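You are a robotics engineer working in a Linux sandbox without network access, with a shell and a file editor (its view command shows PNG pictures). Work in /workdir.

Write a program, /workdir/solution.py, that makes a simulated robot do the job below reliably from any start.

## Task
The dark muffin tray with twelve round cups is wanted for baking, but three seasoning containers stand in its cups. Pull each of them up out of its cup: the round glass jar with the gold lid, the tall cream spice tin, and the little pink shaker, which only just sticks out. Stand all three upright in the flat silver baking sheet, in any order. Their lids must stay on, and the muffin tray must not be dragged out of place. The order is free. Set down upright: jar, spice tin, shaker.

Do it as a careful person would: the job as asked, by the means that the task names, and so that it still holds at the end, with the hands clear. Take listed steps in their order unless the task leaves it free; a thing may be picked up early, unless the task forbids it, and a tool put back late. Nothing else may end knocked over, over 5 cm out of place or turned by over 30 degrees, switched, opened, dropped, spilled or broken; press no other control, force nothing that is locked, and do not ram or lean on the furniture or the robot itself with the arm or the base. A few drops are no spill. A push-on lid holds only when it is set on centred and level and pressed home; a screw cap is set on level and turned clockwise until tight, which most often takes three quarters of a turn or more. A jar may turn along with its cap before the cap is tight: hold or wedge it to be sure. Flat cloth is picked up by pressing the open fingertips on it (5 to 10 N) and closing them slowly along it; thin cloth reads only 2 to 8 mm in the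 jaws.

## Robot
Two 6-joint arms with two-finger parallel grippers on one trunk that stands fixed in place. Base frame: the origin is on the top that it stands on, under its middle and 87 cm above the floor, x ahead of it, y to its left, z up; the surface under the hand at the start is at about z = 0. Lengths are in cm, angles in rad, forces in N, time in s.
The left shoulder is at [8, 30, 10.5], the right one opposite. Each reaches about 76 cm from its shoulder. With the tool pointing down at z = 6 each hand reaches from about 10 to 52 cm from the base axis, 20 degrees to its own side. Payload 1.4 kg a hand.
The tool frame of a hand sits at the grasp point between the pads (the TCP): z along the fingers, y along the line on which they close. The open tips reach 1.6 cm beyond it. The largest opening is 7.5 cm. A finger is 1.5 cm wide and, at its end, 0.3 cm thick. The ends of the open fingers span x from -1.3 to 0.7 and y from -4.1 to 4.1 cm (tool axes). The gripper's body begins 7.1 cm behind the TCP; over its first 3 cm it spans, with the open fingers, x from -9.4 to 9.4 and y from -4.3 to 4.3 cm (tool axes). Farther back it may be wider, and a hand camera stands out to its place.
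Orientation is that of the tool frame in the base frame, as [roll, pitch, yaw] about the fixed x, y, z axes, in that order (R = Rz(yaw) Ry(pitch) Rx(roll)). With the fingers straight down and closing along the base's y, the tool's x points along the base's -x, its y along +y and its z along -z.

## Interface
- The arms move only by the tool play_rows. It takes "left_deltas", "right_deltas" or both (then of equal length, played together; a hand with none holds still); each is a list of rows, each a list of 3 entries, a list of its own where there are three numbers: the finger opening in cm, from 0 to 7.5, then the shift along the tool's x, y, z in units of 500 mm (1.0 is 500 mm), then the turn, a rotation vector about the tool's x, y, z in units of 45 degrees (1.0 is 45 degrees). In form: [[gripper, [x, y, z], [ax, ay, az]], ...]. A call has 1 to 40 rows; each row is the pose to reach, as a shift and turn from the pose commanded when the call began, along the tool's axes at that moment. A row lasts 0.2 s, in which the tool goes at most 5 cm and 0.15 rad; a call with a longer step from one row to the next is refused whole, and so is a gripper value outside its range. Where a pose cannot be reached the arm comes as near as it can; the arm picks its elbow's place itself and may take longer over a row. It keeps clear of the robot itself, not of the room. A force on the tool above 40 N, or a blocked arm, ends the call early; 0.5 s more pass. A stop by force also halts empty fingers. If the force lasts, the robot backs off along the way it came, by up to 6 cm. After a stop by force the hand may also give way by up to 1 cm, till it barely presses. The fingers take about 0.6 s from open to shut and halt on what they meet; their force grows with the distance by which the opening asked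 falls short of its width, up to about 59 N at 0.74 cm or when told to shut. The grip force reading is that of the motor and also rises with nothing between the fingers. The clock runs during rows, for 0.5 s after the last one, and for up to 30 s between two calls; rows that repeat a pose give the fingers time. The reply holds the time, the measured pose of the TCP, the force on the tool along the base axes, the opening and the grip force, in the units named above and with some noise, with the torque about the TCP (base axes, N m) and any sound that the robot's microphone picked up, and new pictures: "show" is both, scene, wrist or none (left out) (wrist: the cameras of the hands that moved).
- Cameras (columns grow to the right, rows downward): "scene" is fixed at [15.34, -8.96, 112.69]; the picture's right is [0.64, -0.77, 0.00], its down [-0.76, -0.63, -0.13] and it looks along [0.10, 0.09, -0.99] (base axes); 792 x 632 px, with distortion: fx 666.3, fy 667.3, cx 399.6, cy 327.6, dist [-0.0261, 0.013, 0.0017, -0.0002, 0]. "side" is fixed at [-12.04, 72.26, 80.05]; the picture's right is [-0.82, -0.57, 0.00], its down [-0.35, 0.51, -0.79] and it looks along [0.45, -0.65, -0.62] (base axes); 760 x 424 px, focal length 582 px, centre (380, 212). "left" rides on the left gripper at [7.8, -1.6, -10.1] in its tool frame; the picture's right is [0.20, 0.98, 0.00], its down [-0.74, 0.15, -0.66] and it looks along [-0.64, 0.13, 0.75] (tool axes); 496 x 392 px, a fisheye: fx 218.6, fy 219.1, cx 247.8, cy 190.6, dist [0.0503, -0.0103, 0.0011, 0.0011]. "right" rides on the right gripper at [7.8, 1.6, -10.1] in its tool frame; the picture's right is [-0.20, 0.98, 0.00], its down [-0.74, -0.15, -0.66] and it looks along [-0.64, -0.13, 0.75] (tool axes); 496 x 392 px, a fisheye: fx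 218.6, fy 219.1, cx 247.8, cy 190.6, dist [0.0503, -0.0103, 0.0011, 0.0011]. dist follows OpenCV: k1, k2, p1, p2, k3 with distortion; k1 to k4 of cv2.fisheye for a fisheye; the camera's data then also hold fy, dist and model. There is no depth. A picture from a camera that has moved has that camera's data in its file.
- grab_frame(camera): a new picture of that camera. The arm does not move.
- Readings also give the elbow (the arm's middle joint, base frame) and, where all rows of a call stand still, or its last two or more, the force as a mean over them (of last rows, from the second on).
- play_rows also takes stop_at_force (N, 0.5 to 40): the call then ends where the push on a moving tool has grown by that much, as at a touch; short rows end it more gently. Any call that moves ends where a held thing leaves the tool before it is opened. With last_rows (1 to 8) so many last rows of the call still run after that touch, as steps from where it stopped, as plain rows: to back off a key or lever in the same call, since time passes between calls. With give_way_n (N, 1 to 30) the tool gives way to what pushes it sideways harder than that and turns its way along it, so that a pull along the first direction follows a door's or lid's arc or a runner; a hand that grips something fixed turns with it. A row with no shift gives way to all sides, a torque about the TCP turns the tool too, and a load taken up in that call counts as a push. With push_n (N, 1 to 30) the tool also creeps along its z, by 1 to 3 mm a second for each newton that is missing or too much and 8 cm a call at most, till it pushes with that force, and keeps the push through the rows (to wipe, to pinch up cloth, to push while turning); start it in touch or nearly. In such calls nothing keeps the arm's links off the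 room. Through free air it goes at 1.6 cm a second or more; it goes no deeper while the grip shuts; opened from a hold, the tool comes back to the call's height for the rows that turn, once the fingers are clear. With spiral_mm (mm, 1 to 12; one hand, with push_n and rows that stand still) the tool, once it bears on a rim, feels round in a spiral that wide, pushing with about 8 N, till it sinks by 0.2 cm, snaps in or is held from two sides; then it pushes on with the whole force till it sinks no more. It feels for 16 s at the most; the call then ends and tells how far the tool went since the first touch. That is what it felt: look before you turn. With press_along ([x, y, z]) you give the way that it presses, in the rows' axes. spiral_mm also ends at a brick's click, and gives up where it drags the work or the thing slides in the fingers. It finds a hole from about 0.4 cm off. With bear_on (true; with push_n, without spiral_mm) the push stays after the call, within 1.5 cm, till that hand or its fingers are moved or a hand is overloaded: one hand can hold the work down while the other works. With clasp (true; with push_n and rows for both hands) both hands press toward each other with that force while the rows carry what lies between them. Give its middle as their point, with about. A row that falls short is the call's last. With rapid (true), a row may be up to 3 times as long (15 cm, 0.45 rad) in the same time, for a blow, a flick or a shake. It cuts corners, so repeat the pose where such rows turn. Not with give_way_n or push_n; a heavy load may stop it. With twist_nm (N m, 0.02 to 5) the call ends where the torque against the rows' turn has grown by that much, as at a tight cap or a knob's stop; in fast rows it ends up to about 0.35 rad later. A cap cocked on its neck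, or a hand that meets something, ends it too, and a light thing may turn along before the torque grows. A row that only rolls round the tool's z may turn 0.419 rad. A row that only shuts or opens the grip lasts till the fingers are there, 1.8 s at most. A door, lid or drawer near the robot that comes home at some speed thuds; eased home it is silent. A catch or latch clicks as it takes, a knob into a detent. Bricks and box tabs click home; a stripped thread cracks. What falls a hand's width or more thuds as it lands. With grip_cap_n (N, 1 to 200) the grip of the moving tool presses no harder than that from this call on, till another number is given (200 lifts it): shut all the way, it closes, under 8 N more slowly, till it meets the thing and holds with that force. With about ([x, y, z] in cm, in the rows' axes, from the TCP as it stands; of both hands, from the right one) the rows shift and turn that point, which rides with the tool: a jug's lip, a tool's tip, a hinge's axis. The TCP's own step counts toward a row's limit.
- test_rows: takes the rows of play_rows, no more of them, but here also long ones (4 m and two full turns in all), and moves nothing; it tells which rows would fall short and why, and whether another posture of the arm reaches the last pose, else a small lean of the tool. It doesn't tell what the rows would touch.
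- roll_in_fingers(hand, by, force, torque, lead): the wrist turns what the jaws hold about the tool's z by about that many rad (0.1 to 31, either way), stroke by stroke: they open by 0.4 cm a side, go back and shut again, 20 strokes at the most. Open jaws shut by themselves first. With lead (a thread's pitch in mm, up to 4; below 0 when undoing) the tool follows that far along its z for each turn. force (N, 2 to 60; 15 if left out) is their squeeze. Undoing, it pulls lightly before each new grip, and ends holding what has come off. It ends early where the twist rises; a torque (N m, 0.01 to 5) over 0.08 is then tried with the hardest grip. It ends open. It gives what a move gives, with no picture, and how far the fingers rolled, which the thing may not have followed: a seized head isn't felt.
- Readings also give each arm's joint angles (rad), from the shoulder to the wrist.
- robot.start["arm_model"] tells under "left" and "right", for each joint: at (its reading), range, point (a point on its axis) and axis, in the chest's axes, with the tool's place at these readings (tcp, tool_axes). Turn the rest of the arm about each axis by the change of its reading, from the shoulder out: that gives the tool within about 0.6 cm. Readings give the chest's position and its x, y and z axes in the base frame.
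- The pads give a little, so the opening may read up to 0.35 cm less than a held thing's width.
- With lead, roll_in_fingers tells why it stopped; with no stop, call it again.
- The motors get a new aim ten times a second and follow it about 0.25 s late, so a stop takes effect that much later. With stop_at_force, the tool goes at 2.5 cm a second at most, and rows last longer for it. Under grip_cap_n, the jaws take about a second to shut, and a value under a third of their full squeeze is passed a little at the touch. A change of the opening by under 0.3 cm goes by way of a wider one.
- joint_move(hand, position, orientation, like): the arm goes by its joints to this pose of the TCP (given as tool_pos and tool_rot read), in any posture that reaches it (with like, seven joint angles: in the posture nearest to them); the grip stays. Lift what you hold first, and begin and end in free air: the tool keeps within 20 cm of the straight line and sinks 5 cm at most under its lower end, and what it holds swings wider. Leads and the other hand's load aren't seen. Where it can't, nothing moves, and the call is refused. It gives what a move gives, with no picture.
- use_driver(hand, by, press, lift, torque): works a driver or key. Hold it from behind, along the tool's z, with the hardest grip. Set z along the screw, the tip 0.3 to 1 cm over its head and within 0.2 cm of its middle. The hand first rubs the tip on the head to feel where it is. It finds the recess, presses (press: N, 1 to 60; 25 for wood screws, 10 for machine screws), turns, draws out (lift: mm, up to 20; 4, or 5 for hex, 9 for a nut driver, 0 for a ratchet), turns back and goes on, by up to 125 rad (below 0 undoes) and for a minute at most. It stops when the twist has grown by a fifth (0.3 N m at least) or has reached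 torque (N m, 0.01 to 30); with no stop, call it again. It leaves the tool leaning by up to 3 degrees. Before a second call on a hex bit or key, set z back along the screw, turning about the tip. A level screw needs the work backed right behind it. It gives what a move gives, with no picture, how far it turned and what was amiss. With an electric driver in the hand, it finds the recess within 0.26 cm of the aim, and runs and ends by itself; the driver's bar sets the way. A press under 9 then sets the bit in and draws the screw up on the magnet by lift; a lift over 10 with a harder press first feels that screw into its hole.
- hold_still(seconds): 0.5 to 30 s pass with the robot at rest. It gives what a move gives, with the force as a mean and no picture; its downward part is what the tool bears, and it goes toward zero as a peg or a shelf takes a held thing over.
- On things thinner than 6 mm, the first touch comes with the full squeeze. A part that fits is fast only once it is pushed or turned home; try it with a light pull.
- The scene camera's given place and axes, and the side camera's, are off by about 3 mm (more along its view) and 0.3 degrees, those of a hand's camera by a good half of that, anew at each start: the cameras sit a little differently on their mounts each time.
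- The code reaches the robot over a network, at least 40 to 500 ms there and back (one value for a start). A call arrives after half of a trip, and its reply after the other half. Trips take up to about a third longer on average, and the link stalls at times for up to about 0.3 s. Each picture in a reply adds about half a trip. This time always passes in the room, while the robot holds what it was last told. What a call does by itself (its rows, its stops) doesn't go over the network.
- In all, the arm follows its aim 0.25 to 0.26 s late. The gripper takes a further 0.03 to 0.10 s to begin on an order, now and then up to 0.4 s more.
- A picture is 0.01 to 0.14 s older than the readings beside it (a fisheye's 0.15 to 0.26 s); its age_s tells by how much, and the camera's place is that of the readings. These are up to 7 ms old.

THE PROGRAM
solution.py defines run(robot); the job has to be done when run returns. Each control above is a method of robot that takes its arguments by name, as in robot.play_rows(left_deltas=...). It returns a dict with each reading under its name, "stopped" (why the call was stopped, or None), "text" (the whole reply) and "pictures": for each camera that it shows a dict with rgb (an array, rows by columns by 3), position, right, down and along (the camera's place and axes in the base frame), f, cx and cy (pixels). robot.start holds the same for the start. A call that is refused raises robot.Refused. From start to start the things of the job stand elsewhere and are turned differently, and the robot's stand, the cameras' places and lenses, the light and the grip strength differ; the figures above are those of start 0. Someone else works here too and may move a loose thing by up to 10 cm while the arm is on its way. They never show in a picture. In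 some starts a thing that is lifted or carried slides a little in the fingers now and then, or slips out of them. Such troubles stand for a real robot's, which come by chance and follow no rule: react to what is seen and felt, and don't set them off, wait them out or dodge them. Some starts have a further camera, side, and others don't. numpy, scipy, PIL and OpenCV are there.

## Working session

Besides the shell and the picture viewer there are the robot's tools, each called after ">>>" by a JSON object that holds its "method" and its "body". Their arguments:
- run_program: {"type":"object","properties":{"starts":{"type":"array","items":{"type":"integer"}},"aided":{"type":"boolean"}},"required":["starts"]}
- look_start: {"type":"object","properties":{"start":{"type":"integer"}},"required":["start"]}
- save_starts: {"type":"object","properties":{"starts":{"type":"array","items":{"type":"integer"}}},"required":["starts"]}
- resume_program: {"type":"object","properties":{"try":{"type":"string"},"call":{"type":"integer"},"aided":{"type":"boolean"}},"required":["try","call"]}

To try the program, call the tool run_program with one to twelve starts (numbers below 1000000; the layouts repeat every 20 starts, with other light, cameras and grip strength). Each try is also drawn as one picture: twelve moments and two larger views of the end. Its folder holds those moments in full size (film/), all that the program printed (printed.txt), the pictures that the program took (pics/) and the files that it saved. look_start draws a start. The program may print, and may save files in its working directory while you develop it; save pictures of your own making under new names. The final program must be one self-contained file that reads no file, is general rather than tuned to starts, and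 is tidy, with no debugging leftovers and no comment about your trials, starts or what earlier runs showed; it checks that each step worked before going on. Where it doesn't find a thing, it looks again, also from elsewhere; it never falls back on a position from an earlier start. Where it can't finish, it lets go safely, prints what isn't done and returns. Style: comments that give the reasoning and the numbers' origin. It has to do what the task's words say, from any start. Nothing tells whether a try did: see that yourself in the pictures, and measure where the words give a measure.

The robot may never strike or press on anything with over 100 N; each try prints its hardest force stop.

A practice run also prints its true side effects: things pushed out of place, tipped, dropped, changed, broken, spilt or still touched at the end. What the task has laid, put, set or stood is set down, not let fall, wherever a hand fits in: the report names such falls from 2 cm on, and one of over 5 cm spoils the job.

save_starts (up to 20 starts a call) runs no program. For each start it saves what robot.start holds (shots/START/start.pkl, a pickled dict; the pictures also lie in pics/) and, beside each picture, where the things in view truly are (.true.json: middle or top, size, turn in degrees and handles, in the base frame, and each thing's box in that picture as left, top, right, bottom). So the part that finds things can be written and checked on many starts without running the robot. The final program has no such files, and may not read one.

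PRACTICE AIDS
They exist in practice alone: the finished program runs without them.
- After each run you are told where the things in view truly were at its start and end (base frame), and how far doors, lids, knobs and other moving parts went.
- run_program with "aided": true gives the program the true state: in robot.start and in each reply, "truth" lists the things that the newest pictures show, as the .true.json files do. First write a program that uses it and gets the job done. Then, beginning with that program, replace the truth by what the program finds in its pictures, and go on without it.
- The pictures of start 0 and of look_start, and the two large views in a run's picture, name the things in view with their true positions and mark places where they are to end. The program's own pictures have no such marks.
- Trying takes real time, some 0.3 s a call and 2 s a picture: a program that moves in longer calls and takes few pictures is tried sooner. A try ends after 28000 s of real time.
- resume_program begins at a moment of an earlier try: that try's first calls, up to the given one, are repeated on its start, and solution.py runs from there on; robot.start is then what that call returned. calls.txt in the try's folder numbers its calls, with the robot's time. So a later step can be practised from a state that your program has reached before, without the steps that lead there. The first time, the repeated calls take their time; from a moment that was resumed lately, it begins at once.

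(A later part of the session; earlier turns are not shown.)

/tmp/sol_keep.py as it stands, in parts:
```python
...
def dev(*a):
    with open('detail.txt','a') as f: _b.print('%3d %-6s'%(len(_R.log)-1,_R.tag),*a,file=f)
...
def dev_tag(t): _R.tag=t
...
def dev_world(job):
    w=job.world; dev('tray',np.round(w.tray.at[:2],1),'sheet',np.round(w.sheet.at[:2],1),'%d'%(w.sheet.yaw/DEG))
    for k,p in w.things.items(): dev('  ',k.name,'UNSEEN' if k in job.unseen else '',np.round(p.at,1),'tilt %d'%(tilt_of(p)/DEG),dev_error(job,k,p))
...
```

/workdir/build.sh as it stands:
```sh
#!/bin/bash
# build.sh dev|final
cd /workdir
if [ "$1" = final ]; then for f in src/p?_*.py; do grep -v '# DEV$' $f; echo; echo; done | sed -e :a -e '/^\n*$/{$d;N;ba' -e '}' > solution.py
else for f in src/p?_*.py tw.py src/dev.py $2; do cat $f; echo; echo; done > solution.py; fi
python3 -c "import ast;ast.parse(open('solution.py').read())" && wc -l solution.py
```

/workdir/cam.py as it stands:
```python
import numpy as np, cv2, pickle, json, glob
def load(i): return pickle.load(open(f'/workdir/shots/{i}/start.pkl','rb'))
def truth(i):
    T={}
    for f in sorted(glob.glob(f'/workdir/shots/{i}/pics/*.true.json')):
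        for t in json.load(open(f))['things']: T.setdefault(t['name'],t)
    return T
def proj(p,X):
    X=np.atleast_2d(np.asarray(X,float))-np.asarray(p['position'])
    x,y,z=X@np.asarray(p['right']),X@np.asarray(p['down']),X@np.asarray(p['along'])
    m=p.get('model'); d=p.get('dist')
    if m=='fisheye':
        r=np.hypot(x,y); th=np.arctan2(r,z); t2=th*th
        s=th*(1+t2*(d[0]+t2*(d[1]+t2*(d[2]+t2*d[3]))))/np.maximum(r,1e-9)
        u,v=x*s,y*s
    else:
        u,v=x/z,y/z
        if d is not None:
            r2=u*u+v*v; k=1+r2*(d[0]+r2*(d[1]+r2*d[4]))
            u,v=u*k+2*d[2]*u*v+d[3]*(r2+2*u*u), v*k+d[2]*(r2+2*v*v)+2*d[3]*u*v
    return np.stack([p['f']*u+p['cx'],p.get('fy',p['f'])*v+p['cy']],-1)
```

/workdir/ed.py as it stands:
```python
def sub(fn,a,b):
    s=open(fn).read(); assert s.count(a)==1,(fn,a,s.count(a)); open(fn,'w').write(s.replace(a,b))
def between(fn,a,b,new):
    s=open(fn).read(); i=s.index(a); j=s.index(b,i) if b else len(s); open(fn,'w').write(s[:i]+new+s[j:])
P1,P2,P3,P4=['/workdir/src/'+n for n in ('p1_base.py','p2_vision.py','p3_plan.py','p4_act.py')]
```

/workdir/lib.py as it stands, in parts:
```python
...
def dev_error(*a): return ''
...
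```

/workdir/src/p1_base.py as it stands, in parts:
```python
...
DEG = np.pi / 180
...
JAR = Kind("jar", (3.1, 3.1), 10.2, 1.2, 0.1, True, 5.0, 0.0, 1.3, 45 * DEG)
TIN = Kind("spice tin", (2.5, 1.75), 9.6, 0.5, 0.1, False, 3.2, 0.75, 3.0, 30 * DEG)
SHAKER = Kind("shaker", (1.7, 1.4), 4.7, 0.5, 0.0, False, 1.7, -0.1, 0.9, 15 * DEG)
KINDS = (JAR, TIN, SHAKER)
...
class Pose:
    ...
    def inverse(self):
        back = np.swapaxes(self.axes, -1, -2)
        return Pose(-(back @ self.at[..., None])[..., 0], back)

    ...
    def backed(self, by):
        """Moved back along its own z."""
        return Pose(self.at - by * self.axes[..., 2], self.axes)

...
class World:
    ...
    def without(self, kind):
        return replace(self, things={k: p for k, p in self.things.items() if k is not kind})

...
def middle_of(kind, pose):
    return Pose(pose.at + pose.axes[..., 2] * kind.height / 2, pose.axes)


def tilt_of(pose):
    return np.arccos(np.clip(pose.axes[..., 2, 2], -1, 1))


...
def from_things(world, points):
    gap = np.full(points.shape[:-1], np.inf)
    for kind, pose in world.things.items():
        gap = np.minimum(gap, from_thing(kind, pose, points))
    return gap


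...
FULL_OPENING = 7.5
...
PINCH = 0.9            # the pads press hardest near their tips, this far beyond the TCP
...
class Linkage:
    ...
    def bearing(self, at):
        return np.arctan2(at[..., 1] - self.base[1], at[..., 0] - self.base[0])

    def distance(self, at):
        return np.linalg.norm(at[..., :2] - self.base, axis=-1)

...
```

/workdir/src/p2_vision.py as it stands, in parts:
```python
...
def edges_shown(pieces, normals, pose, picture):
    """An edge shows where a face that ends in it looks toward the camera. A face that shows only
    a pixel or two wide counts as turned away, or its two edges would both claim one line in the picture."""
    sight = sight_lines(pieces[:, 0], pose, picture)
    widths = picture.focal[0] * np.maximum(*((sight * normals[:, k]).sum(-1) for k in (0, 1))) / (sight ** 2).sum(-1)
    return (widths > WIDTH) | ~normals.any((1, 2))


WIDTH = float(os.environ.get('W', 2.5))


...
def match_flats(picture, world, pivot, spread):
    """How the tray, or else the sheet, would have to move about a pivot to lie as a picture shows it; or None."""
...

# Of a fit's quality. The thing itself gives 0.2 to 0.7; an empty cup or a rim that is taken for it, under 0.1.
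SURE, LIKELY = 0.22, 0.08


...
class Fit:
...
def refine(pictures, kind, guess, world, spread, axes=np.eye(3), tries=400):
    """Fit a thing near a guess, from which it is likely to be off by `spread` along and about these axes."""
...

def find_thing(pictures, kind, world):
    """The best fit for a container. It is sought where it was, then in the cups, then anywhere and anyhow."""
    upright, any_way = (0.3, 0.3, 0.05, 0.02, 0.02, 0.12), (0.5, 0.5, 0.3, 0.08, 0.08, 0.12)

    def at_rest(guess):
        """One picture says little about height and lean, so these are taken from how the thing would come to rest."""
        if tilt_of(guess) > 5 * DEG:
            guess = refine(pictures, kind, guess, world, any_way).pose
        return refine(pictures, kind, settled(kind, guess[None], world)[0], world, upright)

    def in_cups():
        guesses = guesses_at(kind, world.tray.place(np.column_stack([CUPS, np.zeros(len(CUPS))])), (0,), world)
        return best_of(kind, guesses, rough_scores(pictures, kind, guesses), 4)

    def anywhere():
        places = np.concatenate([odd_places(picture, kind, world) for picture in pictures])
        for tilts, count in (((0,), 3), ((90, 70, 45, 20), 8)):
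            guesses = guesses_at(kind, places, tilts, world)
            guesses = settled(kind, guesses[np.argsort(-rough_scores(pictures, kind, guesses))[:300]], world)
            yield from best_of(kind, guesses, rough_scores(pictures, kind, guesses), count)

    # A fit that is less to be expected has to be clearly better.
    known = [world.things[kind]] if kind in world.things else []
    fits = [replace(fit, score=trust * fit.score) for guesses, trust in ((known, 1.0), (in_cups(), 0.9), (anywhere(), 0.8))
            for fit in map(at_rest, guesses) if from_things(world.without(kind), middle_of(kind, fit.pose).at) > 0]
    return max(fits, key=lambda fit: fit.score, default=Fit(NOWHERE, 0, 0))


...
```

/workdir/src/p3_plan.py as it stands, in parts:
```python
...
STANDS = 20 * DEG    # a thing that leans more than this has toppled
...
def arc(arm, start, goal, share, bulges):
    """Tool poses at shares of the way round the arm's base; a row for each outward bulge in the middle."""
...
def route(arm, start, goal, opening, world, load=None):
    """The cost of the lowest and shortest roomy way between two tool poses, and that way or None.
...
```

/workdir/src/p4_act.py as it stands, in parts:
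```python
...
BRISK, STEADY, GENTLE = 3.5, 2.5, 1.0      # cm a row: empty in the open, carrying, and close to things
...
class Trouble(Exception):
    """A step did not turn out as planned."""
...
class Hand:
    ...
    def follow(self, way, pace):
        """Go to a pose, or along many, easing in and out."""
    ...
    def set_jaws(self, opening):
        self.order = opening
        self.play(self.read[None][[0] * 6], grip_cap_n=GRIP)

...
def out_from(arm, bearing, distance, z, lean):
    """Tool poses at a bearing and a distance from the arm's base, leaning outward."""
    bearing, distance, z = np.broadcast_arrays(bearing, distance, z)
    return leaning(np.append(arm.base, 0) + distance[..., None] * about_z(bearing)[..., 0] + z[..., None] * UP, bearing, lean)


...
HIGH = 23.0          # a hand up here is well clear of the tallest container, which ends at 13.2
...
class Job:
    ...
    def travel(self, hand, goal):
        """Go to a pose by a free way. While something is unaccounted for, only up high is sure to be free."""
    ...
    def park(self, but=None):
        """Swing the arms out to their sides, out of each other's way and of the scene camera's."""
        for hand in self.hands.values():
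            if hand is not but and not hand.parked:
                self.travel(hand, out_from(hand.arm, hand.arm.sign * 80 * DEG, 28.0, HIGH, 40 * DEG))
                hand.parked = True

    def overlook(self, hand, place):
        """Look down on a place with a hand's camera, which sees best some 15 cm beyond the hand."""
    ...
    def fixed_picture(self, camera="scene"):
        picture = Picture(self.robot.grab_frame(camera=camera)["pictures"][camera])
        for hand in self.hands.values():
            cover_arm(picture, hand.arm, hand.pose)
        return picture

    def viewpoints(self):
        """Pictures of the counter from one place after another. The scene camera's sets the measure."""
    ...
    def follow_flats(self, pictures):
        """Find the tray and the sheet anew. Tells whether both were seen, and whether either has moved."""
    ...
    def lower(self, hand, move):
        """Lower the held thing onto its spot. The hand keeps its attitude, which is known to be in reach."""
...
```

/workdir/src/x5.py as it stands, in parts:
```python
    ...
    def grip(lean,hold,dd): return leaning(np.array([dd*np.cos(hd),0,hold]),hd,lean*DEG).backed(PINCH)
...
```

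```bash
cd /workdir && cat src/p4_act.py; cat src/dev.py; cat tw.py
```

```text
# ------------------------------------------------------------------ moving a hand

GRIP = 60.0          # glass, tin and hard plastic bear the full squeeze; a cap makes the jaws close slowly
BRISK, STEADY, GENTLE = 3.5, 2.5, 1.0      # cm a row: empty in the open, carrying, and close to things
FEELER = 0.4         # a step when feeling for a surface; friction would swallow a shorter one


class Trouble(Exception):
    """A step did not turn out as planned."""


@contextmanager
def going_on():
    """Report a trouble, and go on after the block."""
    try:
        yield
    except Trouble as trouble:
        print(f"Trouble: {trouble}.")


class Hand:
    def __init__(self, robot, side):
        self.robot, self.side, self.reply = robot, side, robot.start
        self.arm = Linkage(side, robot.start)
        self.order = FULL_OPENING      # what the jaws are told
        self.parked = self.heard_pop = False

    @property
    def read(self):
        return tool_reading(self.reply, self.side)

    @property
    def pose(self):
        return self.arm.as_true(self.read)

    @property
    def opening(self):
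        return self.reply[f"{self.side}_opening"]

    @property
    def borne(self):
        """The upward force on the tool."""
        return self.reply[f"{self.side}_contact_force"][2]

    def holds(self):
        """Whether there is something between the jaws. A grip that has gone slack is shut again first."""
        if self.order == 0 and self.reply[f"{self.side}_gripper_force"] < GRIP / 3:
            self.set_jaws(0)
        return self.order == 0 and self.opening > 1.5

    def play(self, goals, **options):
        """A row for each goal, given as it should read. The rows count from where the tool was last
        told to be, so taking them from where it is makes up for the sag of the soft joints."""
        steps = self.read.inverse() @ goals
        turns = Rotation.from_matrix(steps.axes).as_rotvec() / (45 * DEG)
        rows = [[float(self.order), (shift / 50).tolist(), turn.tolist()] for shift, turn in zip(steps.at, turns)]
        try:
            self.reply = self.robot.play_rows(**{f"{self.side}_deltas": rows}, **options)
        except self.robot.Refused as refusal:
            raise Trouble(f"a move was refused: {refusal}")
        dev_step(self, goals[-1])  # DEV
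        self.parked, heard = False, str(self.reply.get("heard"))
        if "pop" in heard or "snap" in heard:       # a lid pops as it comes loose, and snaps as it goes home
            self.heard_pop = heard.rfind("pop") > heard.rfind("snap")
        if self.reply["stopped"]:
            raise Trouble(f"the {self.side} hand was stopped: {self.reply['stopped']}")

    def follow(self, way, pace):
        """Go to a pose, or along many, easing in and out."""
        now = self.pose
        at = np.concatenate([[now.at], way.at.reshape(-1, 3)])
        axes = Rotation.from_matrix(np.concatenate([[now.axes], way.axes.reshape(-1, 3, 3)]))
        # A row may go 5 cm or turn 0.15 rad, so a radian counts as 35 cm.
        lengths = np.maximum(np.linalg.norm(np.diff(at, axis=0), axis=1), 35 * (axes[:-1].inv() * axes[1:]).magnitude())
        run = np.concatenate([[0], np.cumsum(lengths + 1e-6)])
        share = np.linspace(0, 1, int(1.4 * run[-1] / pace) + 3)[1:]
        marks = np.minimum(share - 0.4 * np.sin(2 * np.pi * share) / (2 * np.pi), 1) * run[-1]
        goals = self.arm.as_read(Pose(np.stack([np.interp(marks, run, at[:, k]) for k in range(3)], -1),
                                      Slerp(run, axes)(marks).as_matrix()))
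        while len(goals.at):
            self.play(goals[:40])
            # A row that is out of reach ends the call, but those after it may well be in reach again.
            nearest = np.linalg.norm(goals.at[:40] - self.read.at, axis=1).argmin()
            goals = goals[nearest + 1 if "out of reach" in self.reply["text"] else 40:]
        if np.linalg.norm(self.pose.at - at[-1]) > 3:
            raise Trouble(f"the {self.side} hand fell short of its goal")

    def step_down(self):
        """One feeling step, with a row of rest after it. Tells how far the tool sank."""
        before = self.read
        self.play(before[None][[0, 0, 0]].shifted(np.outer((0.5, 1, 1), -UP * FEELER)))
        return before.at[2] - self.read.at[2]

    def feel_down(self, depth):
        """Step down, by `depth` at most, till the tool or its load bears on something. Tells whether it does.

        Where the arm is stiff a touch shows as force, and where it is soft as a step that comes short.
        A millimetre short counts as a newton; friction alone brings the two to less than 3.
        """
        forces = [self.borne]
        for _ in range(round(depth / FEELER)):
            short = FEELER - self.step_down()
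            if self.borne - np.median(forces) + 10 * short > 4:
                return True
            forces.append(self.borne)
        return False

    def set_jaws(self, opening):
        self.order = opening
        self.play(self.read[None][[0] * 6], grip_cap_n=GRIP)

    def picture(self, mask_fingers=True):
        picture = Picture(self.robot.grab_frame(camera=self.side)["pictures"][self.side])
        cover_own_hand(picture, self.read, self.opening if mask_fingers else None)
        picture.pose = self.pose @ self.read.inverse() @ picture.pose
        return picture

    def look(self, world):
        """A picture whose place is put right by the tray or the sheet in it. The arm learns from that too."""
        picture, before = self.picture(), self.pose
        terms = self.arm.error_terms(self.read)
        spread = np.sqrt(np.diag(terms @ self.arm.doubt @ terms.T)) + (0.2, 0.2, 0.2, 0.01, 0.01, 0.01)
        match = match_flats(picture, world, before.at, spread)
        if match:
            true = match.motion.inverse() @ before
            error = np.append(true.at - before.at, turn_between(before.axes, true.axes))
            dev('look', '%.2f' % match.support, np.round(error[:3], 2), np.round(error[3:] / DEG, 1))  # DEV
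            self.arm.learn(self.read, error, match.information)
            picture.pose = self.pose @ before.inverse() @ picture.pose
        else:  # DEV
            dev('look FAILED')  # DEV
        return picture


def out_from(arm, bearing, distance, z, lean):
    """Tool poses at a bearing and a distance from the arm's base, leaning outward."""
    bearing, distance, z = np.broadcast_arrays(bearing, distance, z)
    return leaning(np.append(arm.base, 0) + distance[..., None] * about_z(bearing)[..., 0] + z[..., None] * UP, bearing, lean)


def legs(way, longest):
    """A way cut into pieces of about the same length."""
    run = np.cumsum(np.linalg.norm(np.diff(way.at, axis=0, prepend=way.at[:1]), axis=1))
    piece = np.floor(run / (run[-1] + 1e-6) * np.ceil(run[-1] / longest))
    return [way[piece == number] for number in np.unique(piece)]


# ------------------------------------------------------------------ the job

HIGH = 23.0          # a hand up here is well clear of the tallest container, which ends at 13.2
ATTEMPTS = 5         # at each thing
# A thing that has slid down in the fingers would drag, so the hand looks at it after this much of the way.
# The heavy jar slides farthest.
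LEG = {JAR: 10.0, TIN: 25.0, SHAKER: 25.0}


def is_done(kind, world):
    """Whether a thing stands upright, wholly on the sheet's floor."""
    pose = world.things[kind]
    return tilt_of(pose) < 8 * DEG and outside(world.sheet.local(pose.place(skin(kind)[:8])), SHEET_FLOOR_HALF).max() < 0.3


class Job:
    def __init__(self, robot):
        self.robot = robot
        self.hands = {side: Hand(robot, side) for side in ("left", "right")}
        self.world = World(NOWHERE, NOWHERE)
        self.unseen, self.loose_lids = set(KINDS), set()
        self.first_scene = None

    # -------------------------------------------------------------- moving an empty hand

    def travel(self, hand, goal):
        """Go to a pose by a free way. While something is unaccounted for, only up high is sure to be free."""
        arm = hand.arm
        way = None if self.unseen and goal.at[2] == HIGH else route(arm, hand.pose, goal, FULL_OPENING, self.world)[1]
        if way is None and goal.at[2] == HIGH:
            raised = out_from(arm, arm.bearing(hand.pose.at), min(arm.distance(hand.pose.at), 45), HIGH, 40 * DEG)
            way = arc(arm, raised, goal, np.linspace(0, 1, 20), [0])[0]
        if way is None:
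            raise Trouble(f"the {hand.side} hand has no free way")
        hand.follow(way, BRISK)

    def park(self, but=None):
        """Swing the arms out to their sides, out of each other's way and of the scene camera's."""
        for hand in self.hands.values():
            if hand is not but and not hand.parked:
                self.travel(hand, out_from(hand.arm, hand.arm.sign * 80 * DEG, 28.0, HIGH, 40 * DEG))
                hand.parked = True

    def overlook(self, hand, place):
        """Look down on a place with a hand's camera, which sees best some 15 cm beyond the hand."""
        arm = hand.arm
        self.park(but=hand)
        distance, lean = (grid.ravel() for grid in np.meshgrid(np.arange(20, 47, 2), np.arange(15, 46, 5) * DEG))
        poses = out_from(arm, np.clip(arm.bearing(place), -60 * DEG, 60 * DEG), distance, HIGH, lean)
        reserve, yaw, gap = gaps(arm, poses, FULL_OPENING, self.world)
        cost = strain(reserve - 2, yaw, gap - 2) + 0.1 * np.abs(arm.distance(place) - 15 - distance) + 5 * lean
        if np.isfinite(cost).any():
            self.travel(hand, poses[cost.argmin()])
        return hand.look(self.world)

    # -------------------------------------------------------------- looking

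    def fixed_picture(self, camera="scene"):
        picture = Picture(self.robot.grab_frame(camera=camera)["pictures"][camera])
        for hand in self.hands.values():
            cover_arm(picture, hand.arm, hand.pose)
        return picture

    def viewpoints(self):
        """Pictures of the counter from one place after another. The scene camera's sets the measure."""
        self.park()
        scene = self.fixed_picture()
        scene.earlier, self.first_scene = self.first_scene, self.first_scene or scene
        yield scene
        if "side" in self.robot.start["pictures"]:
            side = self.fixed_picture("side")
            match = match_flats(side, self.world, self.world.tray.at, (0.6, 0.6, 0.4, 0.006, 0.006, 0.006))
            side.pose = match.motion.inverse() @ side.pose if match else side.pose
            yield side
        for hand in self.hands.values():
            for y in (0, 25, 50):
                yield self.overlook(hand, np.array([35.0, hand.arm.sign * y, 0]))
                if y == 0:
                    yield self.fixed_picture()      # the arm is no longer over what it may have hidden

    def follow_flats(self, pictures):
        """Find the tray and the sheet anew. Tells whether both were seen, and whether either has moved."""
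        old = self.world
        tray = find_flat(pictures, TRAY_OUTLINE, old.tray)
        sheet = find_flat(pictures, SHEET_OUTLINE, old.sheet, tray or old.tray)
        self.world = old.with_flats(tray or old.tray, sheet or old.sheet)
        moved = not (close_to(old.tray, self.world.tray, 0.8, 2 * DEG) and close_to(old.sheet, self.world.sheet, 0.8, 2 * DEG))
        return bool(tray and sheet), moved

    def survey(self):
        """Find everything, from as many places as that takes."""
        pictures, flats_seen, missing = [], False, list(KINDS)
        for picture in self.viewpoints():
            pictures.append(picture)
            waiting, flats_seen = not flats_seen, flats_seen or self.follow_flats(pictures)[0]
            for view in () if not flats_seen else pictures if waiting else [picture]:
                for kind in list(missing):
                    pose = find_thing(view, kind, self.world)
                    if pose:
                        self.world.things[kind] = pose
                        missing.remove(kind)
            self.unseen = set(missing)
            dev_world(self)  # DEV
            if not missing:
                return
        if not flats_seen:
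            raise Trouble("the muffin tray or the baking sheet is nowhere to be seen")

    # -------------------------------------------------------------- taking

    def take(self, hand, move):
        """Close in on a thing, looking twice on the way, and grip it."""
        kind = move.kind
        self.park(but=hand)
        hand.order = move.opening
        dev_tag('pre')  # DEV
        self.travel(hand, (self.world.things[kind] @ move.grip).backed(LOOK_BACK))
        scene = self.fixed_picture()
        if self.follow_flats([scene])[1]:
            raise Trouble("the tray or the sheet has been moved")
        for back in (5.5, 1.0):
            picture, guess = hand.look(self.world), self.world.things[kind]
            spread = (0.3, 0.3, 0.1, 0.03, 0.03, 0.06) if tilt_of(guess) < STANDS else (0.4, 0.4, 0.3, 0.06, 0.06, 0.06)
            pose, support, colours = refine([scene, picture], kind, guess, self.world, spread)
            dev('thing', '%.2f' % support, '%.2f' % colours, dev_error(self, kind, pose))  # DEV
            if support + 0.4 * colours < 0.62:       # the thing itself gives 0.75 or more, clutter about 0.4
                raise Trouble(f"the {kind.name} is not where it was")
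            self.world.things[kind] = pose
            dev_tag('mid' if back > 2 else 'in')  # DEV
            hand.follow((pose @ move.grip).backed(back), 1.5 if back > 2 else GENTLE)
        hand.follow(pose @ move.grip, GENTLE / 2)
        dev_tag('grip')  # DEV
        hand.set_jaws(0)
        # The pads give, so the opening reads up to 0.35 cm less than the width.
        if not (hand.holds() and move.width - 0.8 < hand.opening < move.width + 0.7):
            raise Trouble(f"the jaws closed to {hand.opening:.1f} cm on the {kind.name}")

    def check_hold(self, hand, move):
        """Bring the move's grip up to date, for the thing may have slid or swung in the fingers."""
        if not hand.holds():
            raise Trouble(f"the {move.kind.name} has slipped out")
        tool = hand.pose
        pose = pose_in_hand(hand.picture(mask_fingers=False), move.kind, tool, tool @ move.grip.inverse(), self.world)
        self.world.things[move.kind], move.grip = pose, pose.inverse() @ tool
        dev('held', np.round(move.grip.at, 1), 'tilt %d' % (tilt_of(pose) / DEG), dev_error(self, move.kind, pose))  # DEV

    # -------------------------------------------------------------- carrying and setting down

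    def way_to_spot(self, hand, move):
        """The way to over the move's spot. It gets another if that no longer suits the grip or the sheet."""
        others, pose = self.world.without(move.kind), hand.pose @ move.grip.inverse()
        if move.spot and np.isfinite(station_cost(hand.arm, move.kind, move.spot, move.grip, move.parting, others)):
            way = carry_route(move, hand.pose, others)[1]
            if way:
                return way
        spots = spots_for(move.kind, others, pose.at, move.interim)
        # Where the arm can't hold it quite upright, a little lean will do: it rocks back onto its foot.
        for share in (0, -0.4, 0.4, -0.7, 0.7):
            for found in with_routes(releases(replace(move, cost=0), *spots, others, share * move.safe_lean), pose, others):
                move.spot, way = found.spot, carry_route(found, hand.pose, others)[1]
                dev('new spot', np.round(move.spot.at, 1), share)  # DEV
                if way:
                    return way
        raise Trouble(f"there is no way to stand the {move.kind.name} down")

    def keeps_its_place(self, hand, move, way, pace):
        """Take the held thing along a way, leg by leg, for as long as it stays put in the fingers."""
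        kind, grip = move.kind, move.grip
        for leg in legs(way, LEG[kind]):
            hand.follow(leg, pace)
            self.check_hold(hand, move)
            if not move.interim and move.grip.backed(-PINCH).at[2] > kind.height - kind.lid - 0.9:
                raise Trouble(f"the {kind.name} has slid down almost to its lid")
            if not close_to(grip, move.grip, 0.8, 7 * DEG):
                return False
        return True

    def carry(self, hand, move):
        """Lift the held thing straight up, take it to just over its spot, and see that the sheet is still there."""
        for _ in range(6):
            dev_tag('lift')  # DEV
            rise = lift_needed(self.world, hand.pose.place(move.load))
            if rise > 0.7 and not self.keeps_its_place(hand, move, hand.pose.shifted(UP * rise)[None], GENTLE):
                continue
            dev_tag('carry')  # DEV
            if self.keeps_its_place(hand, move, self.way_to_spot(hand, move), STEADY):
                if not self.follow_flats([self.fixed_picture()])[1]:
                    return
                move.spot = None
        raise Trouble(f"the {move.kind.name} does not come to rest over its spot")

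    def lower(self, hand, move):
        """Lower the held thing onto its spot. The hand keeps its attitude, which is known to be in reach."""
        dev_tag('down')  # DEV
        pose = hand.pose @ move.grip.inverse()
        # The hand's height and the thing's place in it are each known to about 0.6 cm.
        hand.follow(hand.pose.shifted(middle_of(move.kind, move.spot).at + UP * 1.6 - middle_of(move.kind, pose).at), GENTLE)
        if not hand.feel_down(4.8):
            raise Trouble(f"the {move.kind.name} does not touch down")

    def stand(self, hand, move):
        """Bring the held thing to its spot, and let go once it is sure to stay upright."""
        for _ in range(3):
            self.carry(hand, move)
            self.lower(hand, move)
            self.check_hold(hand, move)
            pose, ground = self.world.things[move.kind], move.spot.at[2]
            if tilt_of(pose) < move.safe_lean and pose.place(skin(move.kind))[:, 2].min() < ground + 1.3:
                self.world.things[move.kind] = standing(*pose.at[:2], ground, pose.yaw)
                hand.set_jaws(move.parting)
                return
        raise Trouble(f"the {move.kind.name} keeps coming down askew")

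    def stand_nearby(self, hand, move):
        move.spot, move.interim = None, True
        self.check_hold(hand, move)
        self.stand(hand, move)

    def lay_down(self, hand, move):
        """The last resort: lower the thing as it is onto whatever is below, so that it does not fall."""
        pose = hand.pose @ move.grip.inverse()
        move.spot = let_down(move.kind, middle_of(move.kind, pose), self.world)
        self.world.things[move.kind] = move.spot
        self.lower(hand, move)

    def press_lid(self, hand, kind):
        """Press a lid that has popped home again, with the shut fingertips."""
        dev_tag('press')  # DEV
        pose = self.world.things[kind]
        tips = leaning(pose.at + UP * (kind.height + 3), hand.arm.bearing(pose.at), np.arange(15, 61, 5) * DEG)
        tools = tips.backed(FINGER_TIPS)
        cost = strain(*gaps(hand.arm, tools, FULL_OPENING, self.world)) + 0.5 * np.arange(len(tools.at))
        if tilt_of(pose) > STANDS or not np.isfinite(cost).any():
            raise Trouble(f"the lid of the {kind.name} can't be pressed")
        hand.order, above = FULL_OPENING, tools[cost.argmin()]
        self.travel(hand, above)
        hand.set_jaws(0)
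        hand.feel_down(3.6)
        for _ in range(4):       # it goes home at about 12 N
            if hand.heard_pop and hand.borne < 16:
                hand.step_down()
        hand.follow(above, GENTLE)
        hand.set_jaws(FULL_OPENING)

    # -------------------------------------------------------------- all of it

    def transfer(self, move):
        """One attempt at one thing. Whatever comes of it, the hand ends empty and clear of it."""
        hand, kind = self.hands[move.arm.side], move.kind
        dev('==', kind.name, hand.side, 'lean %d' % (np.arccos(-(self.world.things[kind] @ move.grip).axes[2, 2]) / DEG), 'w', move.width, 'interim' * move.interim)  # DEV
        hand.heard_pop = kind in self.loose_lids
        with going_on():
            self.take(hand, move)
            for set_down in (self.stand, self.stand_nearby, self.lay_down):
                with going_on():
                    if hand.holds():
                        set_down(hand, move)
        with going_on():
            dev_tag('back')  # DEV
            close_by = hand.order == 0 or from_thing(kind, self.world.things[kind], hand.pose.at) < 4
            if hand.order == 0:
                hand.set_jaws(move.opening)
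            if close_by:
                hand.follow(hand.pose.backed(LOOK_BACK), 1.5)
            if hand.heard_pop:
                self.press_lid(hand, kind)
        self.loose_lids = self.loose_lids | {kind} if hand.heard_pop else self.loose_lids - {kind}

    def next_move(self, kinds):
        """The first move of the best plan. A thing that no arm can take all the way goes part of it."""
        arms = [hand.arm for hand in self.hands.values()]
        moves = plan(arms, kinds, self.world)
        moves = moves or [move for kind in kinds for move in moves_for(arms, kind, self.world, interim=True)]
        return moves[0] if moves else None

    def left_to_do(self):
        return [kind for kind in KINDS if kind in self.unseen or not is_done(kind, self.world)]

    def work(self):
        dev_tag('survey')  # DEV
        self.survey()
        # A hand is up to 2 cm and 6 degrees from where it reads. A look at the tray tells by how much.
        for hand in self.hands.values():
            dev_tag('over')  # DEV
            with going_on():
                self.overlook(hand, self.world.tray.at)
        attempts = dict.fromkeys(KINDS, 0)
        while move := self.next_move([k for k in self.left_to_do() if k not in self.unseen and attempts[k] < ATTEMPTS]):
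            attempts[move.kind] += 1
            self.transfer(move)
            dev_tag('survey')  # DEV
            with going_on():
                self.park()
            self.survey()
        self.park()


def run(robot):
    robot = dev_begin(robot)  # DEV
    job = Job(robot)
    try:
        job.work()
    except Trouble as trouble:
        print(f"Giving up: {trouble}.")
    except Exception:  # DEV
        dev_crash()  # DEV
    for kind in job.left_to_do():
        print(f"Not done: the {kind.name} " + ("is not to be found." if kind in job.unseen else "does not stand on the baking sheet."))
    for kind in job.loose_lids:
        print(f"Not done: the lid of the {kind.name} has come loose.")
    dev_end(job)  # DEV
import pickle as _pickle, traceback as _tb, builtins as _b, time as _time
class Recorder:
    def __init__(s, robot):
        s._r=robot; s.start=robot.start; s.Refused=robot.Refused; s.log=[('start',{},s.pack(robot.start),'start')]; s.truth={}; s.tag=''; s.note(robot.start)
    def note(s,r):
        for t in r.get('truth',[]) or []: s.truth[t['name']]=t
    def pack(s,r):
        r=dict(r); r['pictures']={k:{**p,'rgb':cv2.imencode('.png',np.asarray(p['rgb']))[1]} for k,p in r.get('pictures',{}).items()}
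        return r
    def __getattr__(s,name):
        f=getattr(s._r,name)
        def call(**kw):
            r=f(**kw); s.note(r); s.log.append((name,kw,s.pack(r),s.tag)); return r
        return call
_R=None
def dev_begin(robot):
    global _R; np.set_printoptions(suppress=True,linewidth=200); _R=Recorder(robot); return _R
def dev(*a):
    with open('detail.txt','a') as f: _b.print('%3d %-6s'%(len(_R.log)-1,_R.tag),*a,file=f)
def print(*a):
    dev('!!',*a); _b.print(*a)
def dev_tag(t): _R.tag=t
def dev_crash(): print(_tb.format_exc())
def dev_step(h,goal):
    r=h.reply; s=h.side
    dev(s[0],'t%.0f'%r['clock'],np.round(h.pose.at,1),'err',np.round(h.read.at-goal.at,2),'%.1f'%(np.linalg.norm(turn_between(goal.axes,h.read.axes))/DEG),'F',r[s+'_contact_force'],'op',r[s+'_opening'],'g',r[s+'_gripper_force'],r['stopped'] or '',r.get('sound','') or '')
def dev_error(job,k,p):
    if NAMES[k.name] not in _R.truth: return ''
    tw=true_world(_R.truth); t=tw.things[k]; off=job.world.tray.at-tw.tray.at
    return 'TRUE d%s ang %d (tilt %d)'%(np.round(middle_of(k,p).at-middle_of(k,t).at-off,1),np.arccos(np.clip(p.axes[:,2]@t.axes[:,2],-1,1))/DEG,tilt_of(t)/DEG)
def dev_world(job):
    w=job.world; dev('tray',np.round(w.tray.at[:2],1),'sheet',np.round(w.sheet.at[:2],1),'%d'%(w.sheet.yaw/DEG))
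    for k,p in w.things.items(): dev('  ',k.name,'UNSEEN' if k in job.unseen else '',np.round(p.at,1),'tilt %d'%(tilt_of(p)/DEG),dev_error(job,k,p))
def dev_end(job):
    _pickle.dump(_R.log,open('log.pkl','wb'))
# truth -> World helper (dev)
NAMES={'jar':'clove jar','spice tin':'flowered spice tin','shaker':'salt shaker'}
LIDS={'jar':'clove jar lid','spice tin':'spice tin lid','shaker':'salt shaker lid'}
def true_thing(T,k):
    t=T[NAMES[k.name]]; l=T.get(LIDS[k.name],t); c=np.array(t['centre']); d=np.array(l['centre'])-c
    tilt=t['tilt']*DEG; h=d[:2]/(np.linalg.norm(d[:2])+1e-9) if abs(np.linalg.norm(d)-k.height/2+(0.55 if k.is_round else 0))<.3 else np.zeros(2)
    z=np.r_[h*np.sin(tilt),np.cos(tilt)]; z/=np.linalg.norm(z)
    ax=np.cross(UP,z); R=turned(ax/(np.linalg.norm(ax)+1e-9)*np.arccos(z[2]))@about_z(t['yaw']*DEG)
    return Pose(c-z*t['size'][2]/2,R)
def true_world(T, old=None):
    if isinstance(T,list): T={t['name']:t for t in T}
    f=lambda t: standing(t['centre'][0],t['centre'][1],0,t['yaw']*DEG)
    return World(f(T['muffin tin']), f(T['baking tray']), {k:true_thing(T,k) for k in KINDS if NAMES[k.name] in T})
```

```bash
cd /workdir && cat ed.py t_ft.py t_fb.py t_h.py t_hb.py rs.py; ls runs | tail -12
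```

```text
def sub(fn,a,b):
    s=open(fn).read(); assert s.count(a)==1,(fn,a,s.count(a)); open(fn,'w').write(s.replace(a,b))
def between(fn,a,b,new):
    s=open(fn).read(); i=s.index(a); j=s.index(b,i) if b else len(s); open(fn,'w').write(s[:i]+new+s[j:])
P1,P2,P3,P4=['/workdir/src/'+n for n in ('p1_base.py','p2_vision.py','p3_plan.py','p4_act.py')]
from lib import *
np.set_printoptions(suppress=True,linewidth=200,precision=2)
# blind search (no expected pose) and with the expected pose; and the best fit when the thing is covered up
t0=time.time(); out=[]
for j,(n,pic,w,seen) in enumerate(scenes(sys.argv[2] if len(sys.argv)>2 else '*',int(sys.argv[1]))):
    for k in seen:
        t=w.things[k]
        if tilt_of(t)<5*DEG and pic.earlier and (j%3): continue
        f=find_thing([pic],k,w.without(k) if pic.earlier else World(w.tray,w.sheet)); g=refine([pic],k,t,w,(0.3,0.3,0.05,0.02,0.02,0.12))
        out.append(dict(n=n,k=k.name,first=pic.earlier is None,tilt=tilt_of(t)/DEG,err=perr(k,f.pose,t),q=f.quality,s=f.score,tq=g.quality,ts=g.score,c=colour_fit(pic,k,g.pose[None],w.without(k))[0]))
pickle.dump(out,open('/tmp/f%s.pkl'%sys.argv[1],'wb')); print(j,time.time()-t0)
import pickle,numpy as np
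F=pickle.load(open('/tmp/f0.pkl','rb'))+pickle.load(open('/tmp/f1.pkl','rb'))
ok=lambda f:f['err'][0]<.8 and f['err'][1]<10 and f['err'][2]<25
for k in ('jar','spice tin','shaker'):
    G=[f for f in F if f['k']==k]; print(k,len(G),'true q',np.round(np.percentile([f['tq'] for f in G],(0,3,10,50)),2),'colour',np.round(np.percentile([f['c'] for f in G],(0,3,10,50)),2))
    for f in G:
        if not ok(f) or f['tq']<.25: print('  ',f['n'],'first'*f['first'],'tilt %d'%f['tilt'],'err %.1f/%d/%d'%f['err'],'q %.2f s %d | true q %.2f s %d c %.2f'%(f['q'],f['s'],f['tq'],f['ts'],f['c']))
from lib import *
out=[]; t0=time.time()
C=list(helds()); sel=[]
for j,c in enumerate(C):
    k=KN[c['k']]; e=perr(k,c['expected'],c['things'][k.name])
    if j%4==0 or ((e[0]>1.3 or e[1]>8) and j%2==0): sel.append(c)
for c in sel[int(sys.argv[1])::2]:
    pic,k,w=held_pic(c); p=pose_in_hand(pic,k,c['tool'],c['expected'],w); t=w.things[k]
    out.append((c['name'],k.name,perr(k,c['expected'],t),perr(k,p,t),explained(pic,k,p[None],.8)[0]))
pickle.dump(out,open('/tmp/h%s.pkl'%sys.argv[1],'wb')); print(len(out),time.time()-t0)
import pickle,numpy as np
F=pickle.load(open('/tmp/h0.pkl','rb'))+pickle.load(open('/tmp/h1.pkl','rb'))
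for k in ('jar','spice tin','shaker'):
    G=[f for f in F if f[1]==k]; print(k,len(G),'slid',sum(f[2][0]>1.3 or f[2][1]>8 for f in G),'mean err',np.round(np.mean([f[3] for f in G],0),2),'expl',np.round(np.percentile([f[4] for f in G],(0,5,50))))
    print('   ',' '.join('%s(%.1f/%d>%.1f/%d e%d)'%(f[0].replace('_start','_'),*f[2][:2],*f[3][:2],f[4]) for f in G if f[3][0]>1.3 or f[3][1]>8))
import sys,glob,re
for d in sorted(glob.glob('runs/%s_*'%sys.argv[1]),key=lambda d:int(d.split('start')[1])):
    o=''
    for l in open(d+'/detail.txt'):
        if '==' in l: w=l.split('==')[1].replace('spice ','').split(); o+=' | %s %s%s'%(w[0][:3],w[1][0],w[3])
        elif ' held [' in l:
            m=re.search(r'held \[(.*?)\] tilt (\d+)(?:.*\(tilt (\d+))?',l); o+=' %s:%s/%s'%(m[1].split()[2],m[2],m[3] or '')
        elif '!!' in l: o+=' !!'+l.split('!!')[1].strip()[:70]
        elif 'UNSEEN' in l: o+=' UNSEEN'
    print(d[9:],o)
014_start5
015_start1
016_start100
016_start102
016_start103
016_start104
016_start105
016_start106
016_start107
016_start108
016_start109
016_start110
```

```bash
cd /workdir && cat lib.py; cat t_s.py t_v.py t_o.py
```

```text
import time,sys,glob,os
from cam import *
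for _f in sorted(glob.glob('/workdir/src/p*.py')): exec(compile(open(_f).read(),_f,'exec'))
exec(open('/workdir/tw.py').read())
def tool_of(r,h): return Pose(np.array(r[h+'_tool_pos']),Rotation.from_euler('xyz',r[h+'_tool_rot']).as_matrix())
def draw(pic,sets,k=2,crop=None,gamma=0.75,cov=True):
    im=np.clip(255*(pic.rgb[:,:,::-1]/255.)**gamma,0,255).astype(np.uint8)
    im=cv2.resize(im,None,fx=k,fy=k,interpolation=cv2.INTER_CUBIC)
    if cov:
        cs,_=cv2.findContours(cv2.resize(pic.covered,None,fx=k,fy=k,interpolation=cv2.INTER_NEAREST),cv2.RETR_LIST,cv2.CHAIN_APPROX_SIMPLE); cv2.drawContours(im,cs,-1,(255,128,0),1)
    for P,col in sets:
        if P.ndim==3: P=P[:,0]
        for u,v in pic.project(P):
            if abs(u)<3000 and abs(v)<3000: cv2.circle(im,(int(round(((u+.5)*k-.5)*8)),int(round(((v+.5)*k-.5)*8))),8,col,-1,cv2.LINE_AA,3)
    return im
def mosaic(ims,n,fn,w=None):
    if w: ims=[cv2.resize(i,(w,int(w*ims[0].shape[0]/ims[0].shape[1])),interpolation=cv2.INTER_AREA) for i in ims]
    while len(ims)%n: ims.append(np.zeros_like(ims[0]))
    cv2.imwrite(fn,np.vstack([np.hstack(ims[i:i+n]) for i in range(0,len(ims),n)]))
def loadlog(d):
    L=pickle.load(open(d+'/log.pkl','rb')); out=[]; T={}; last=None
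    for name,kw,r,tag in L:
        for t in r.get('truth',[]) or []: T[t['name']]=t
        if 'left_tool_pos' in r: last=r
        out.append(dict(name=name,kw=kw,r=r,tag=tag,T=dict(T),state=last))
    return out
def getpic(e,c):
    p=dict(e['r']['pictures'][c]); p['rgb']=cv2.imdecode(p['rgb'],1); return Picture(p)
def dev(*a): pass
dev_tag=dev_step=dev
def dev_error(*a): return ''
class Replay:
    """feeds logged pictures to Hand objects"""
    def __init__(s,L): s.L=L; s.start=L[0]['r']; s.i=0; s.hands={h:Hand(s,h) for h in ('left','right')}
    def at(s,i):
        s.i=i
        for h in s.hands.values(): h.reply=s.L[i]['state']
        return s
    def grab_frame(s,camera):
        p=dict(s.L[s.i]['r']['pictures'][camera]); p['rgb']=cv2.imdecode(p['rgb'],1); return {'pictures':{camera:p}}
    def scene(s):
        p=Picture(s.grab_frame('scene')['pictures']['scene'])
        for h in s.hands.values(): cover_arm(p,h.arm,h.pose)
        return p
def seen_world(pic,T):
    """truth moved into the scene camera's frame"""
    tw=true_world(T); tr=find_flat([pic],TRAY_OUTLINE,tw.tray); M=tr@tw.tray.inverse()
    return M,World(tr,M@tw.sheet,{k:M@p for k,p in tw.things.items()})
def moved_world(M,T):
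    tw=true_world(T); return World(M@tw.tray,M@tw.sheet,{k:M@p for k,p in tw.things.items()})
KN={k.name:k for k in KINDS}
def scenes(pattern='*',part=None):
    fs=sorted(glob.glob('/workdir/ds/%s.pkl'%pattern))
    for f in (fs if part is None else fs[part::2]):
        first=None
        for c in pickle.load(open(f,'rb')):
            p=dict(c['data']); p['rgb']=cv2.imdecode(p['rgb'],1); pic=Picture(p); pic.covered=cv2.imdecode(c['covered'],0)
            pic.earlier=first; first=first or pic
            yield c['name'],pic,World(c['tray'],c['sheet'],{KN[n]:q for n,q in c['things'].items()}),[KN[n] for n in c['seen']]
def perr(k,p,t):
    """distance, tilt error, yaw error"""
    if not p: return 99,99,99
    x=0 if k.is_round else np.arccos(min(1,abs(p.axes[:,0]@t.axes[:,0])))/DEG
    return np.linalg.norm(middle_of(k,p).at-middle_of(k,t).at),np.arccos(np.clip(p.axes[:,2]@t.axes[:,2],-1,1))/DEG,x
def helds(pattern='*'):
    for f in sorted(glob.glob('/workdir/dh/%s.pkl'%pattern)):
        for c in pickle.load(open(f,'rb')): yield c
def held_pic(c):
    p=dict(c['data']); p['rgb']=cv2.imdecode(p['rgb'],1); pic=Picture(p); pic.covered=cv2.imdecode(c['covered'],0); pic.pose=c['pose']
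    return pic,KN[c['k']],World(c['tray'],c['sheet'],{KN[n]:q for n,q in c['things'].items()})
from lib import *
# scene crops round a thing's true place: t_s.py run:call:kind ...
ims=[]
for a in sys.argv[1:]:
    d,c,n=a.split(':'); c=int(c); L=loadlog('runs/'+d); R=Replay(L); k={'j':JAR,'t':TIN,'s':SHAKER}[n]
    scene=R.at(c).scene(); M,w=seen_world(R.at(3).scene(),L[3]['T']); w=moved_world(M,L[c]['T']); t=w.things[k]; p=scene; z=4
    u,v=p.project(middle_of(k,t).at).astype(int)*z; u=max(u,200); v=max(v,200)
    for s in ([],[(in_view(p,thing_outline(k,t,p),w.without(k)),(0,0,255))]):
        im=np.zeros((400,400,3),np.uint8); q=draw(p,s,z,gamma=1)[v-200:v+200,u-200:u+200]; im[:q.shape[0],:q.shape[1]]=q; ims.append(im)
    q,s,c=refine([p],k,t,w,(0.3, 0.3, 0.05, 0.02, 0.02, 0.12)); print(a,'%.2f %.2f'%(s,c),np.round(q.at-t.at,1))
mosaic(ims,4,'v/a.png')
from lib import *
# usage: t_v.py run:call,call ... wrist crops + lid truth
ims=[]
for a in sys.argv[1:]:
    d,cs=a.split(':'); L=loadlog('runs/'+d)
    for c in map(int,cs.split(',')):
        e=L[c]; cam=e['kw']['camera']; im=draw(getpic(e,cam),[],2,cov=False,gamma=.65)[100:680,270:730]
        cv2.putText(im,'%s %d %s'%(d[9:],c,e['tag']),(5,20),0,.7,(0,255,255),2); ims.append(im)
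mosaic(ims,4,'v/a.png')
from lib import *
# overlay truth on wrist+scene: t_o.py run call kind
ims=[]
for a in sys.argv[1:]:
    d,c,n=a.split(':'); c=int(c); L=loadlog('runs/'+d); R=Replay(L); M=None; k={'j':JAR,'t':TIN,'s':SHAKER}[n]
    for i,e in enumerate(L[:c+1]):
        if e['name']!='grab_frame': continue
        R.at(i); cam=e['kw']['camera']
        if cam=='scene':
            scene=R.scene()
            if M is None: M,_=seen_world(scene,e['T'])
        elif e['tag'] in ('over','pre','mid') and cam!='side':
            w=moved_world(M,e['T']); pic=R.hands[cam].look(w)
    t=w.things[k]
    for p,z in ((scene,5),(pic,3)):
        u,v=p.project(middle_of(k,t).at).astype(int)*z; u=max(u,200); v=max(v,200)
        for s in ([],[(in_view(p,thing_outline(k,t,p),w.without(k)),(0,0,255))]):
            im=np.zeros((400,400,3),np.uint8); q=draw(p,s,z,gamma=1)[v-200:v+200,u-200:u+200]; im[:q.shape[0],:q.shape[1]]=q; ims.append(im)
mosaic(ims,4,'v/a.png')
```

```bash
cd /workdir && cat > /tmp/e1.py <<'EOF'
from ed import *
sub(P2,'''    return (widths > WIDTH) | ~normals.any((1, 2))


WIDTH = float(os.environ.get('W', 2.5))
''','''    return (widths > 3) | ~normals.any((1, 2))
''')
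sub(P2,'''# Of a fit's quality. The thing itself gives 0.2 to 0.7; an empty cup or a rim that is taken for it, under 0.1.
SURE, LIKELY = 0.22, 0.08
''','''# Of a fit's quality. The thing itself gives 0.2 to 0.7, but the shaker's white lid over bright ground
# only 0.1 from afar. An empty cup or a rim that is taken for a thing gives less than that.
SURE, LIKELY = 0.2, 0.08
''')
sub(P2,'''def find_thing(pictures, kind, world):
    """The best fit for a container. It is sought where it was, then in the cups, then anywhere and anyhow."""''',
'''def find_thing(pictures, kind, world, thorough=True):
    """The best fit for a container. It is sought where it was, in the cups and, if `thorough`, anywhere and anyhow."""''')
sub(P2,'''    fits = [replace(fit, score=trust * fit.score) for guesses, trust in ((known, 1.0), (in_cups(), 0.9), (anywhere(), 0.8))
            for fit in map(at_rest, guesses) if from_things(world.without(kind), middle_of(kind, fit.pose).at) > 0]
''','''    stages = (known, 1.0), (in_cups(), 0.9), (anywhere() if thorough else [], 0.8)
    fits = [replace(fit, score=trust * fit.score) for guesses, trust in stages for fit in map(at_rest, guesses)
            if from_things(world.without(kind), middle_of(kind, fit.pose).at) > 0]
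''')
between(P4,'    def travel(self, hand, goal):','    def park(self','''    def travel(self, hand, goal):
        way = route(hand.arm, hand.pose, goal, FULL_OPENING, self.world)[1]
        if way is None:
            raise Trouble(f"the {hand.side} hand has no free way")
        hand.follow(way, BRISK)

    def travel_high(self, hand, goal):
        """Go to a pose up high. While something is unaccounted for, only the way by straight up is sure to be free."""
        arm, now = hand.arm, hand.pose
        way = None if self.unseen else route(arm, now, goal, FULL_OPENING, self.world)[1]
        raised = out_from(arm, arm.bearing(now.at), min(arm.distance(now.at), 45), HIGH, 40 * DEG)
        hand.follow(way or arc(arm, raised, goal, np.linspace(0, 1, 20), [0])[0], BRISK)

''')
sub(P4,'self.travel(hand, out_from(hand.arm, hand.arm.sign * 80','self.travel_high(hand, out_from(hand.arm, hand.arm.sign * 80')
sub(P4,'self.travel(hand, poses[cost.argmin()])','self.travel_high(hand, poses[cost.argmin()])')
between(P4,'    def viewpoints(self):','    def follow_flats(','''    def other_views(self, place):
        """Pictures from one viewpoint after another: of this place from close by, and then of the whole counter."""
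        hands = sorted(self.hands.values(), key=lambda hand: hand.arm.distance(place))
        yield self.overlook(hands[0], place)
        if "side" in self.robot.start["pictures"]:
            side = self.fixed_picture("side")
            match = match_flats(side, self.world, self.world.tray.at, (0.6, 0.6, 0.4, 0.006, 0.006, 0.006))
            side.pose = match.motion.inverse() @ side.pose if match else side.pose
            yield side
        for hand in hands:
            for y in (0, 25, 50):
                yield self.overlook(hand, np.array([35.0, hand.arm.sign * y, 0]))
                if y == 0:
                    yield self.fixed_picture()      # the arm is no longer over what it may have hidden

''')
between(P4,'    def survey(self):','    # -------------------------------------------------------------- taking','''    def locate(self, kind, scene):
        """Find a thing. The view from afar is trusted only where it shows it clearly, in a cup or where it was left."""
        fit = find_thing([scene], kind, self.world, thorough=False)
        dev('quick', kind.name, 'q %.2f' % fit.quality, np.round(fit.pose.at, 1), dev_error(self, kind, fit.pose))  # DEV
        if fit.quality < SURE or tilt_of(fit.pose) > STANDS:
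            self.unseen.add(kind)
            for picture in self.other_views(find_thing([scene], kind, self.world).pose.at):
                fit = find_thing([scene, picture], kind, self.world)
                dev('close', kind.name, 'q %.2f' % fit.quality, np.round(fit.pose.at, 1), dev_error(self, kind, fit.pose))  # DEV
                if fit.quality > LIKELY:
                    break
        if fit.quality > LIKELY:
            self.world.things[kind] = fit.pose
            self.unseen.discard(kind)

    def survey(self):
        """Find everything, from as many places as that takes. The scene camera's picture sets the measure."""
        self.park()
        scene = self.fixed_picture()
        scene.earlier, self.first_scene = self.first_scene, self.first_scene or scene
        pictures = itertools.chain([scene], self.other_views(np.array([35.0, 0, 0])))
        if not any(self.follow_flats(so_far)[0] for so_far in itertools.accumulate([picture] for picture in pictures)):
            raise Trouble("the muffin tray or the baking sheet is nowhere to be seen")
        for kind in KINDS:
            self.locate(kind, scene)
        dev_world(self)  # DEV

''')
between(P4,"            pose, support, colours = refine(","            dev_tag('mid'",'''            fit = refine([scene, picture], kind, guess, self.world, spread)
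            dev('thing', 'q %.2f' % fit.quality, dev_error(self, kind, fit.pose))  # DEV
            if fit.quality < LIKELY / 2:
                raise Trouble(f"the {kind.name} is not where it was")
            pose = self.world.things[kind] = fit.pose
''')
sub(P4,'''        self.world.things[move.kind] = move.spot
        self.lower(hand, move)
''','''        self.lower(hand, move)
''')
sub(P4,'''            if hand.order == 0:
                hand.set_jaws(move.opening)
''','''            if hand.order == 0:
                self.world.things[kind] = hand.pose @ move.grip.inverse()      # where to look for it first
                hand.set_jaws(move.opening)
''')
sub(P4,'''            if not move.interim and move.grip.backed(-PINCH).at[2] > kind.height - kind.lid - 0.9:
                raise Trouble(f"the {kind.name} has slid down almost to its lid")
''','''            if not move.interim and move.grip.backed(-PINCH).at[2] > HIGHEST_PINCH[kind]:
                raise Trouble(f"the {kind.name} has slid down too far to be carried on")
''')
sub(P4,'''LEG = {JAR: 10.0, TIN: 25.0, SHAKER: 25.0}
''','''LEG = {JAR: 10.0, TIN: 25.0, SHAKER: 25.0}
# Pinched higher than this, a thing would be held by its lid after one more slide, so it is gripped anew.
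HIGHEST_PINCH = {JAR: 6.4, TIN: 8.2, SHAKER: 3.3}
''')
EOF
python3 /tmp/e1.py && ./build.sh dev && grep -n "os\.\|NOWHERE" src/p*.py
```

```text
1732 solution.py
src/p1_base.py:123:NOWHERE = standing(-1000, 0, 0, 0)       # for what has not been seen yet
src/p2_vision.py:374:def find_flat(pictures, outline, expected, apart_from=NOWHERE):
src/p2_vision.py:556:    return max(fits, key=lambda fit: fit.score, default=Fit(NOWHERE, 0, 0))
src/p4_act.py:169:        self.world = World(NOWHERE, NOWHERE)
```

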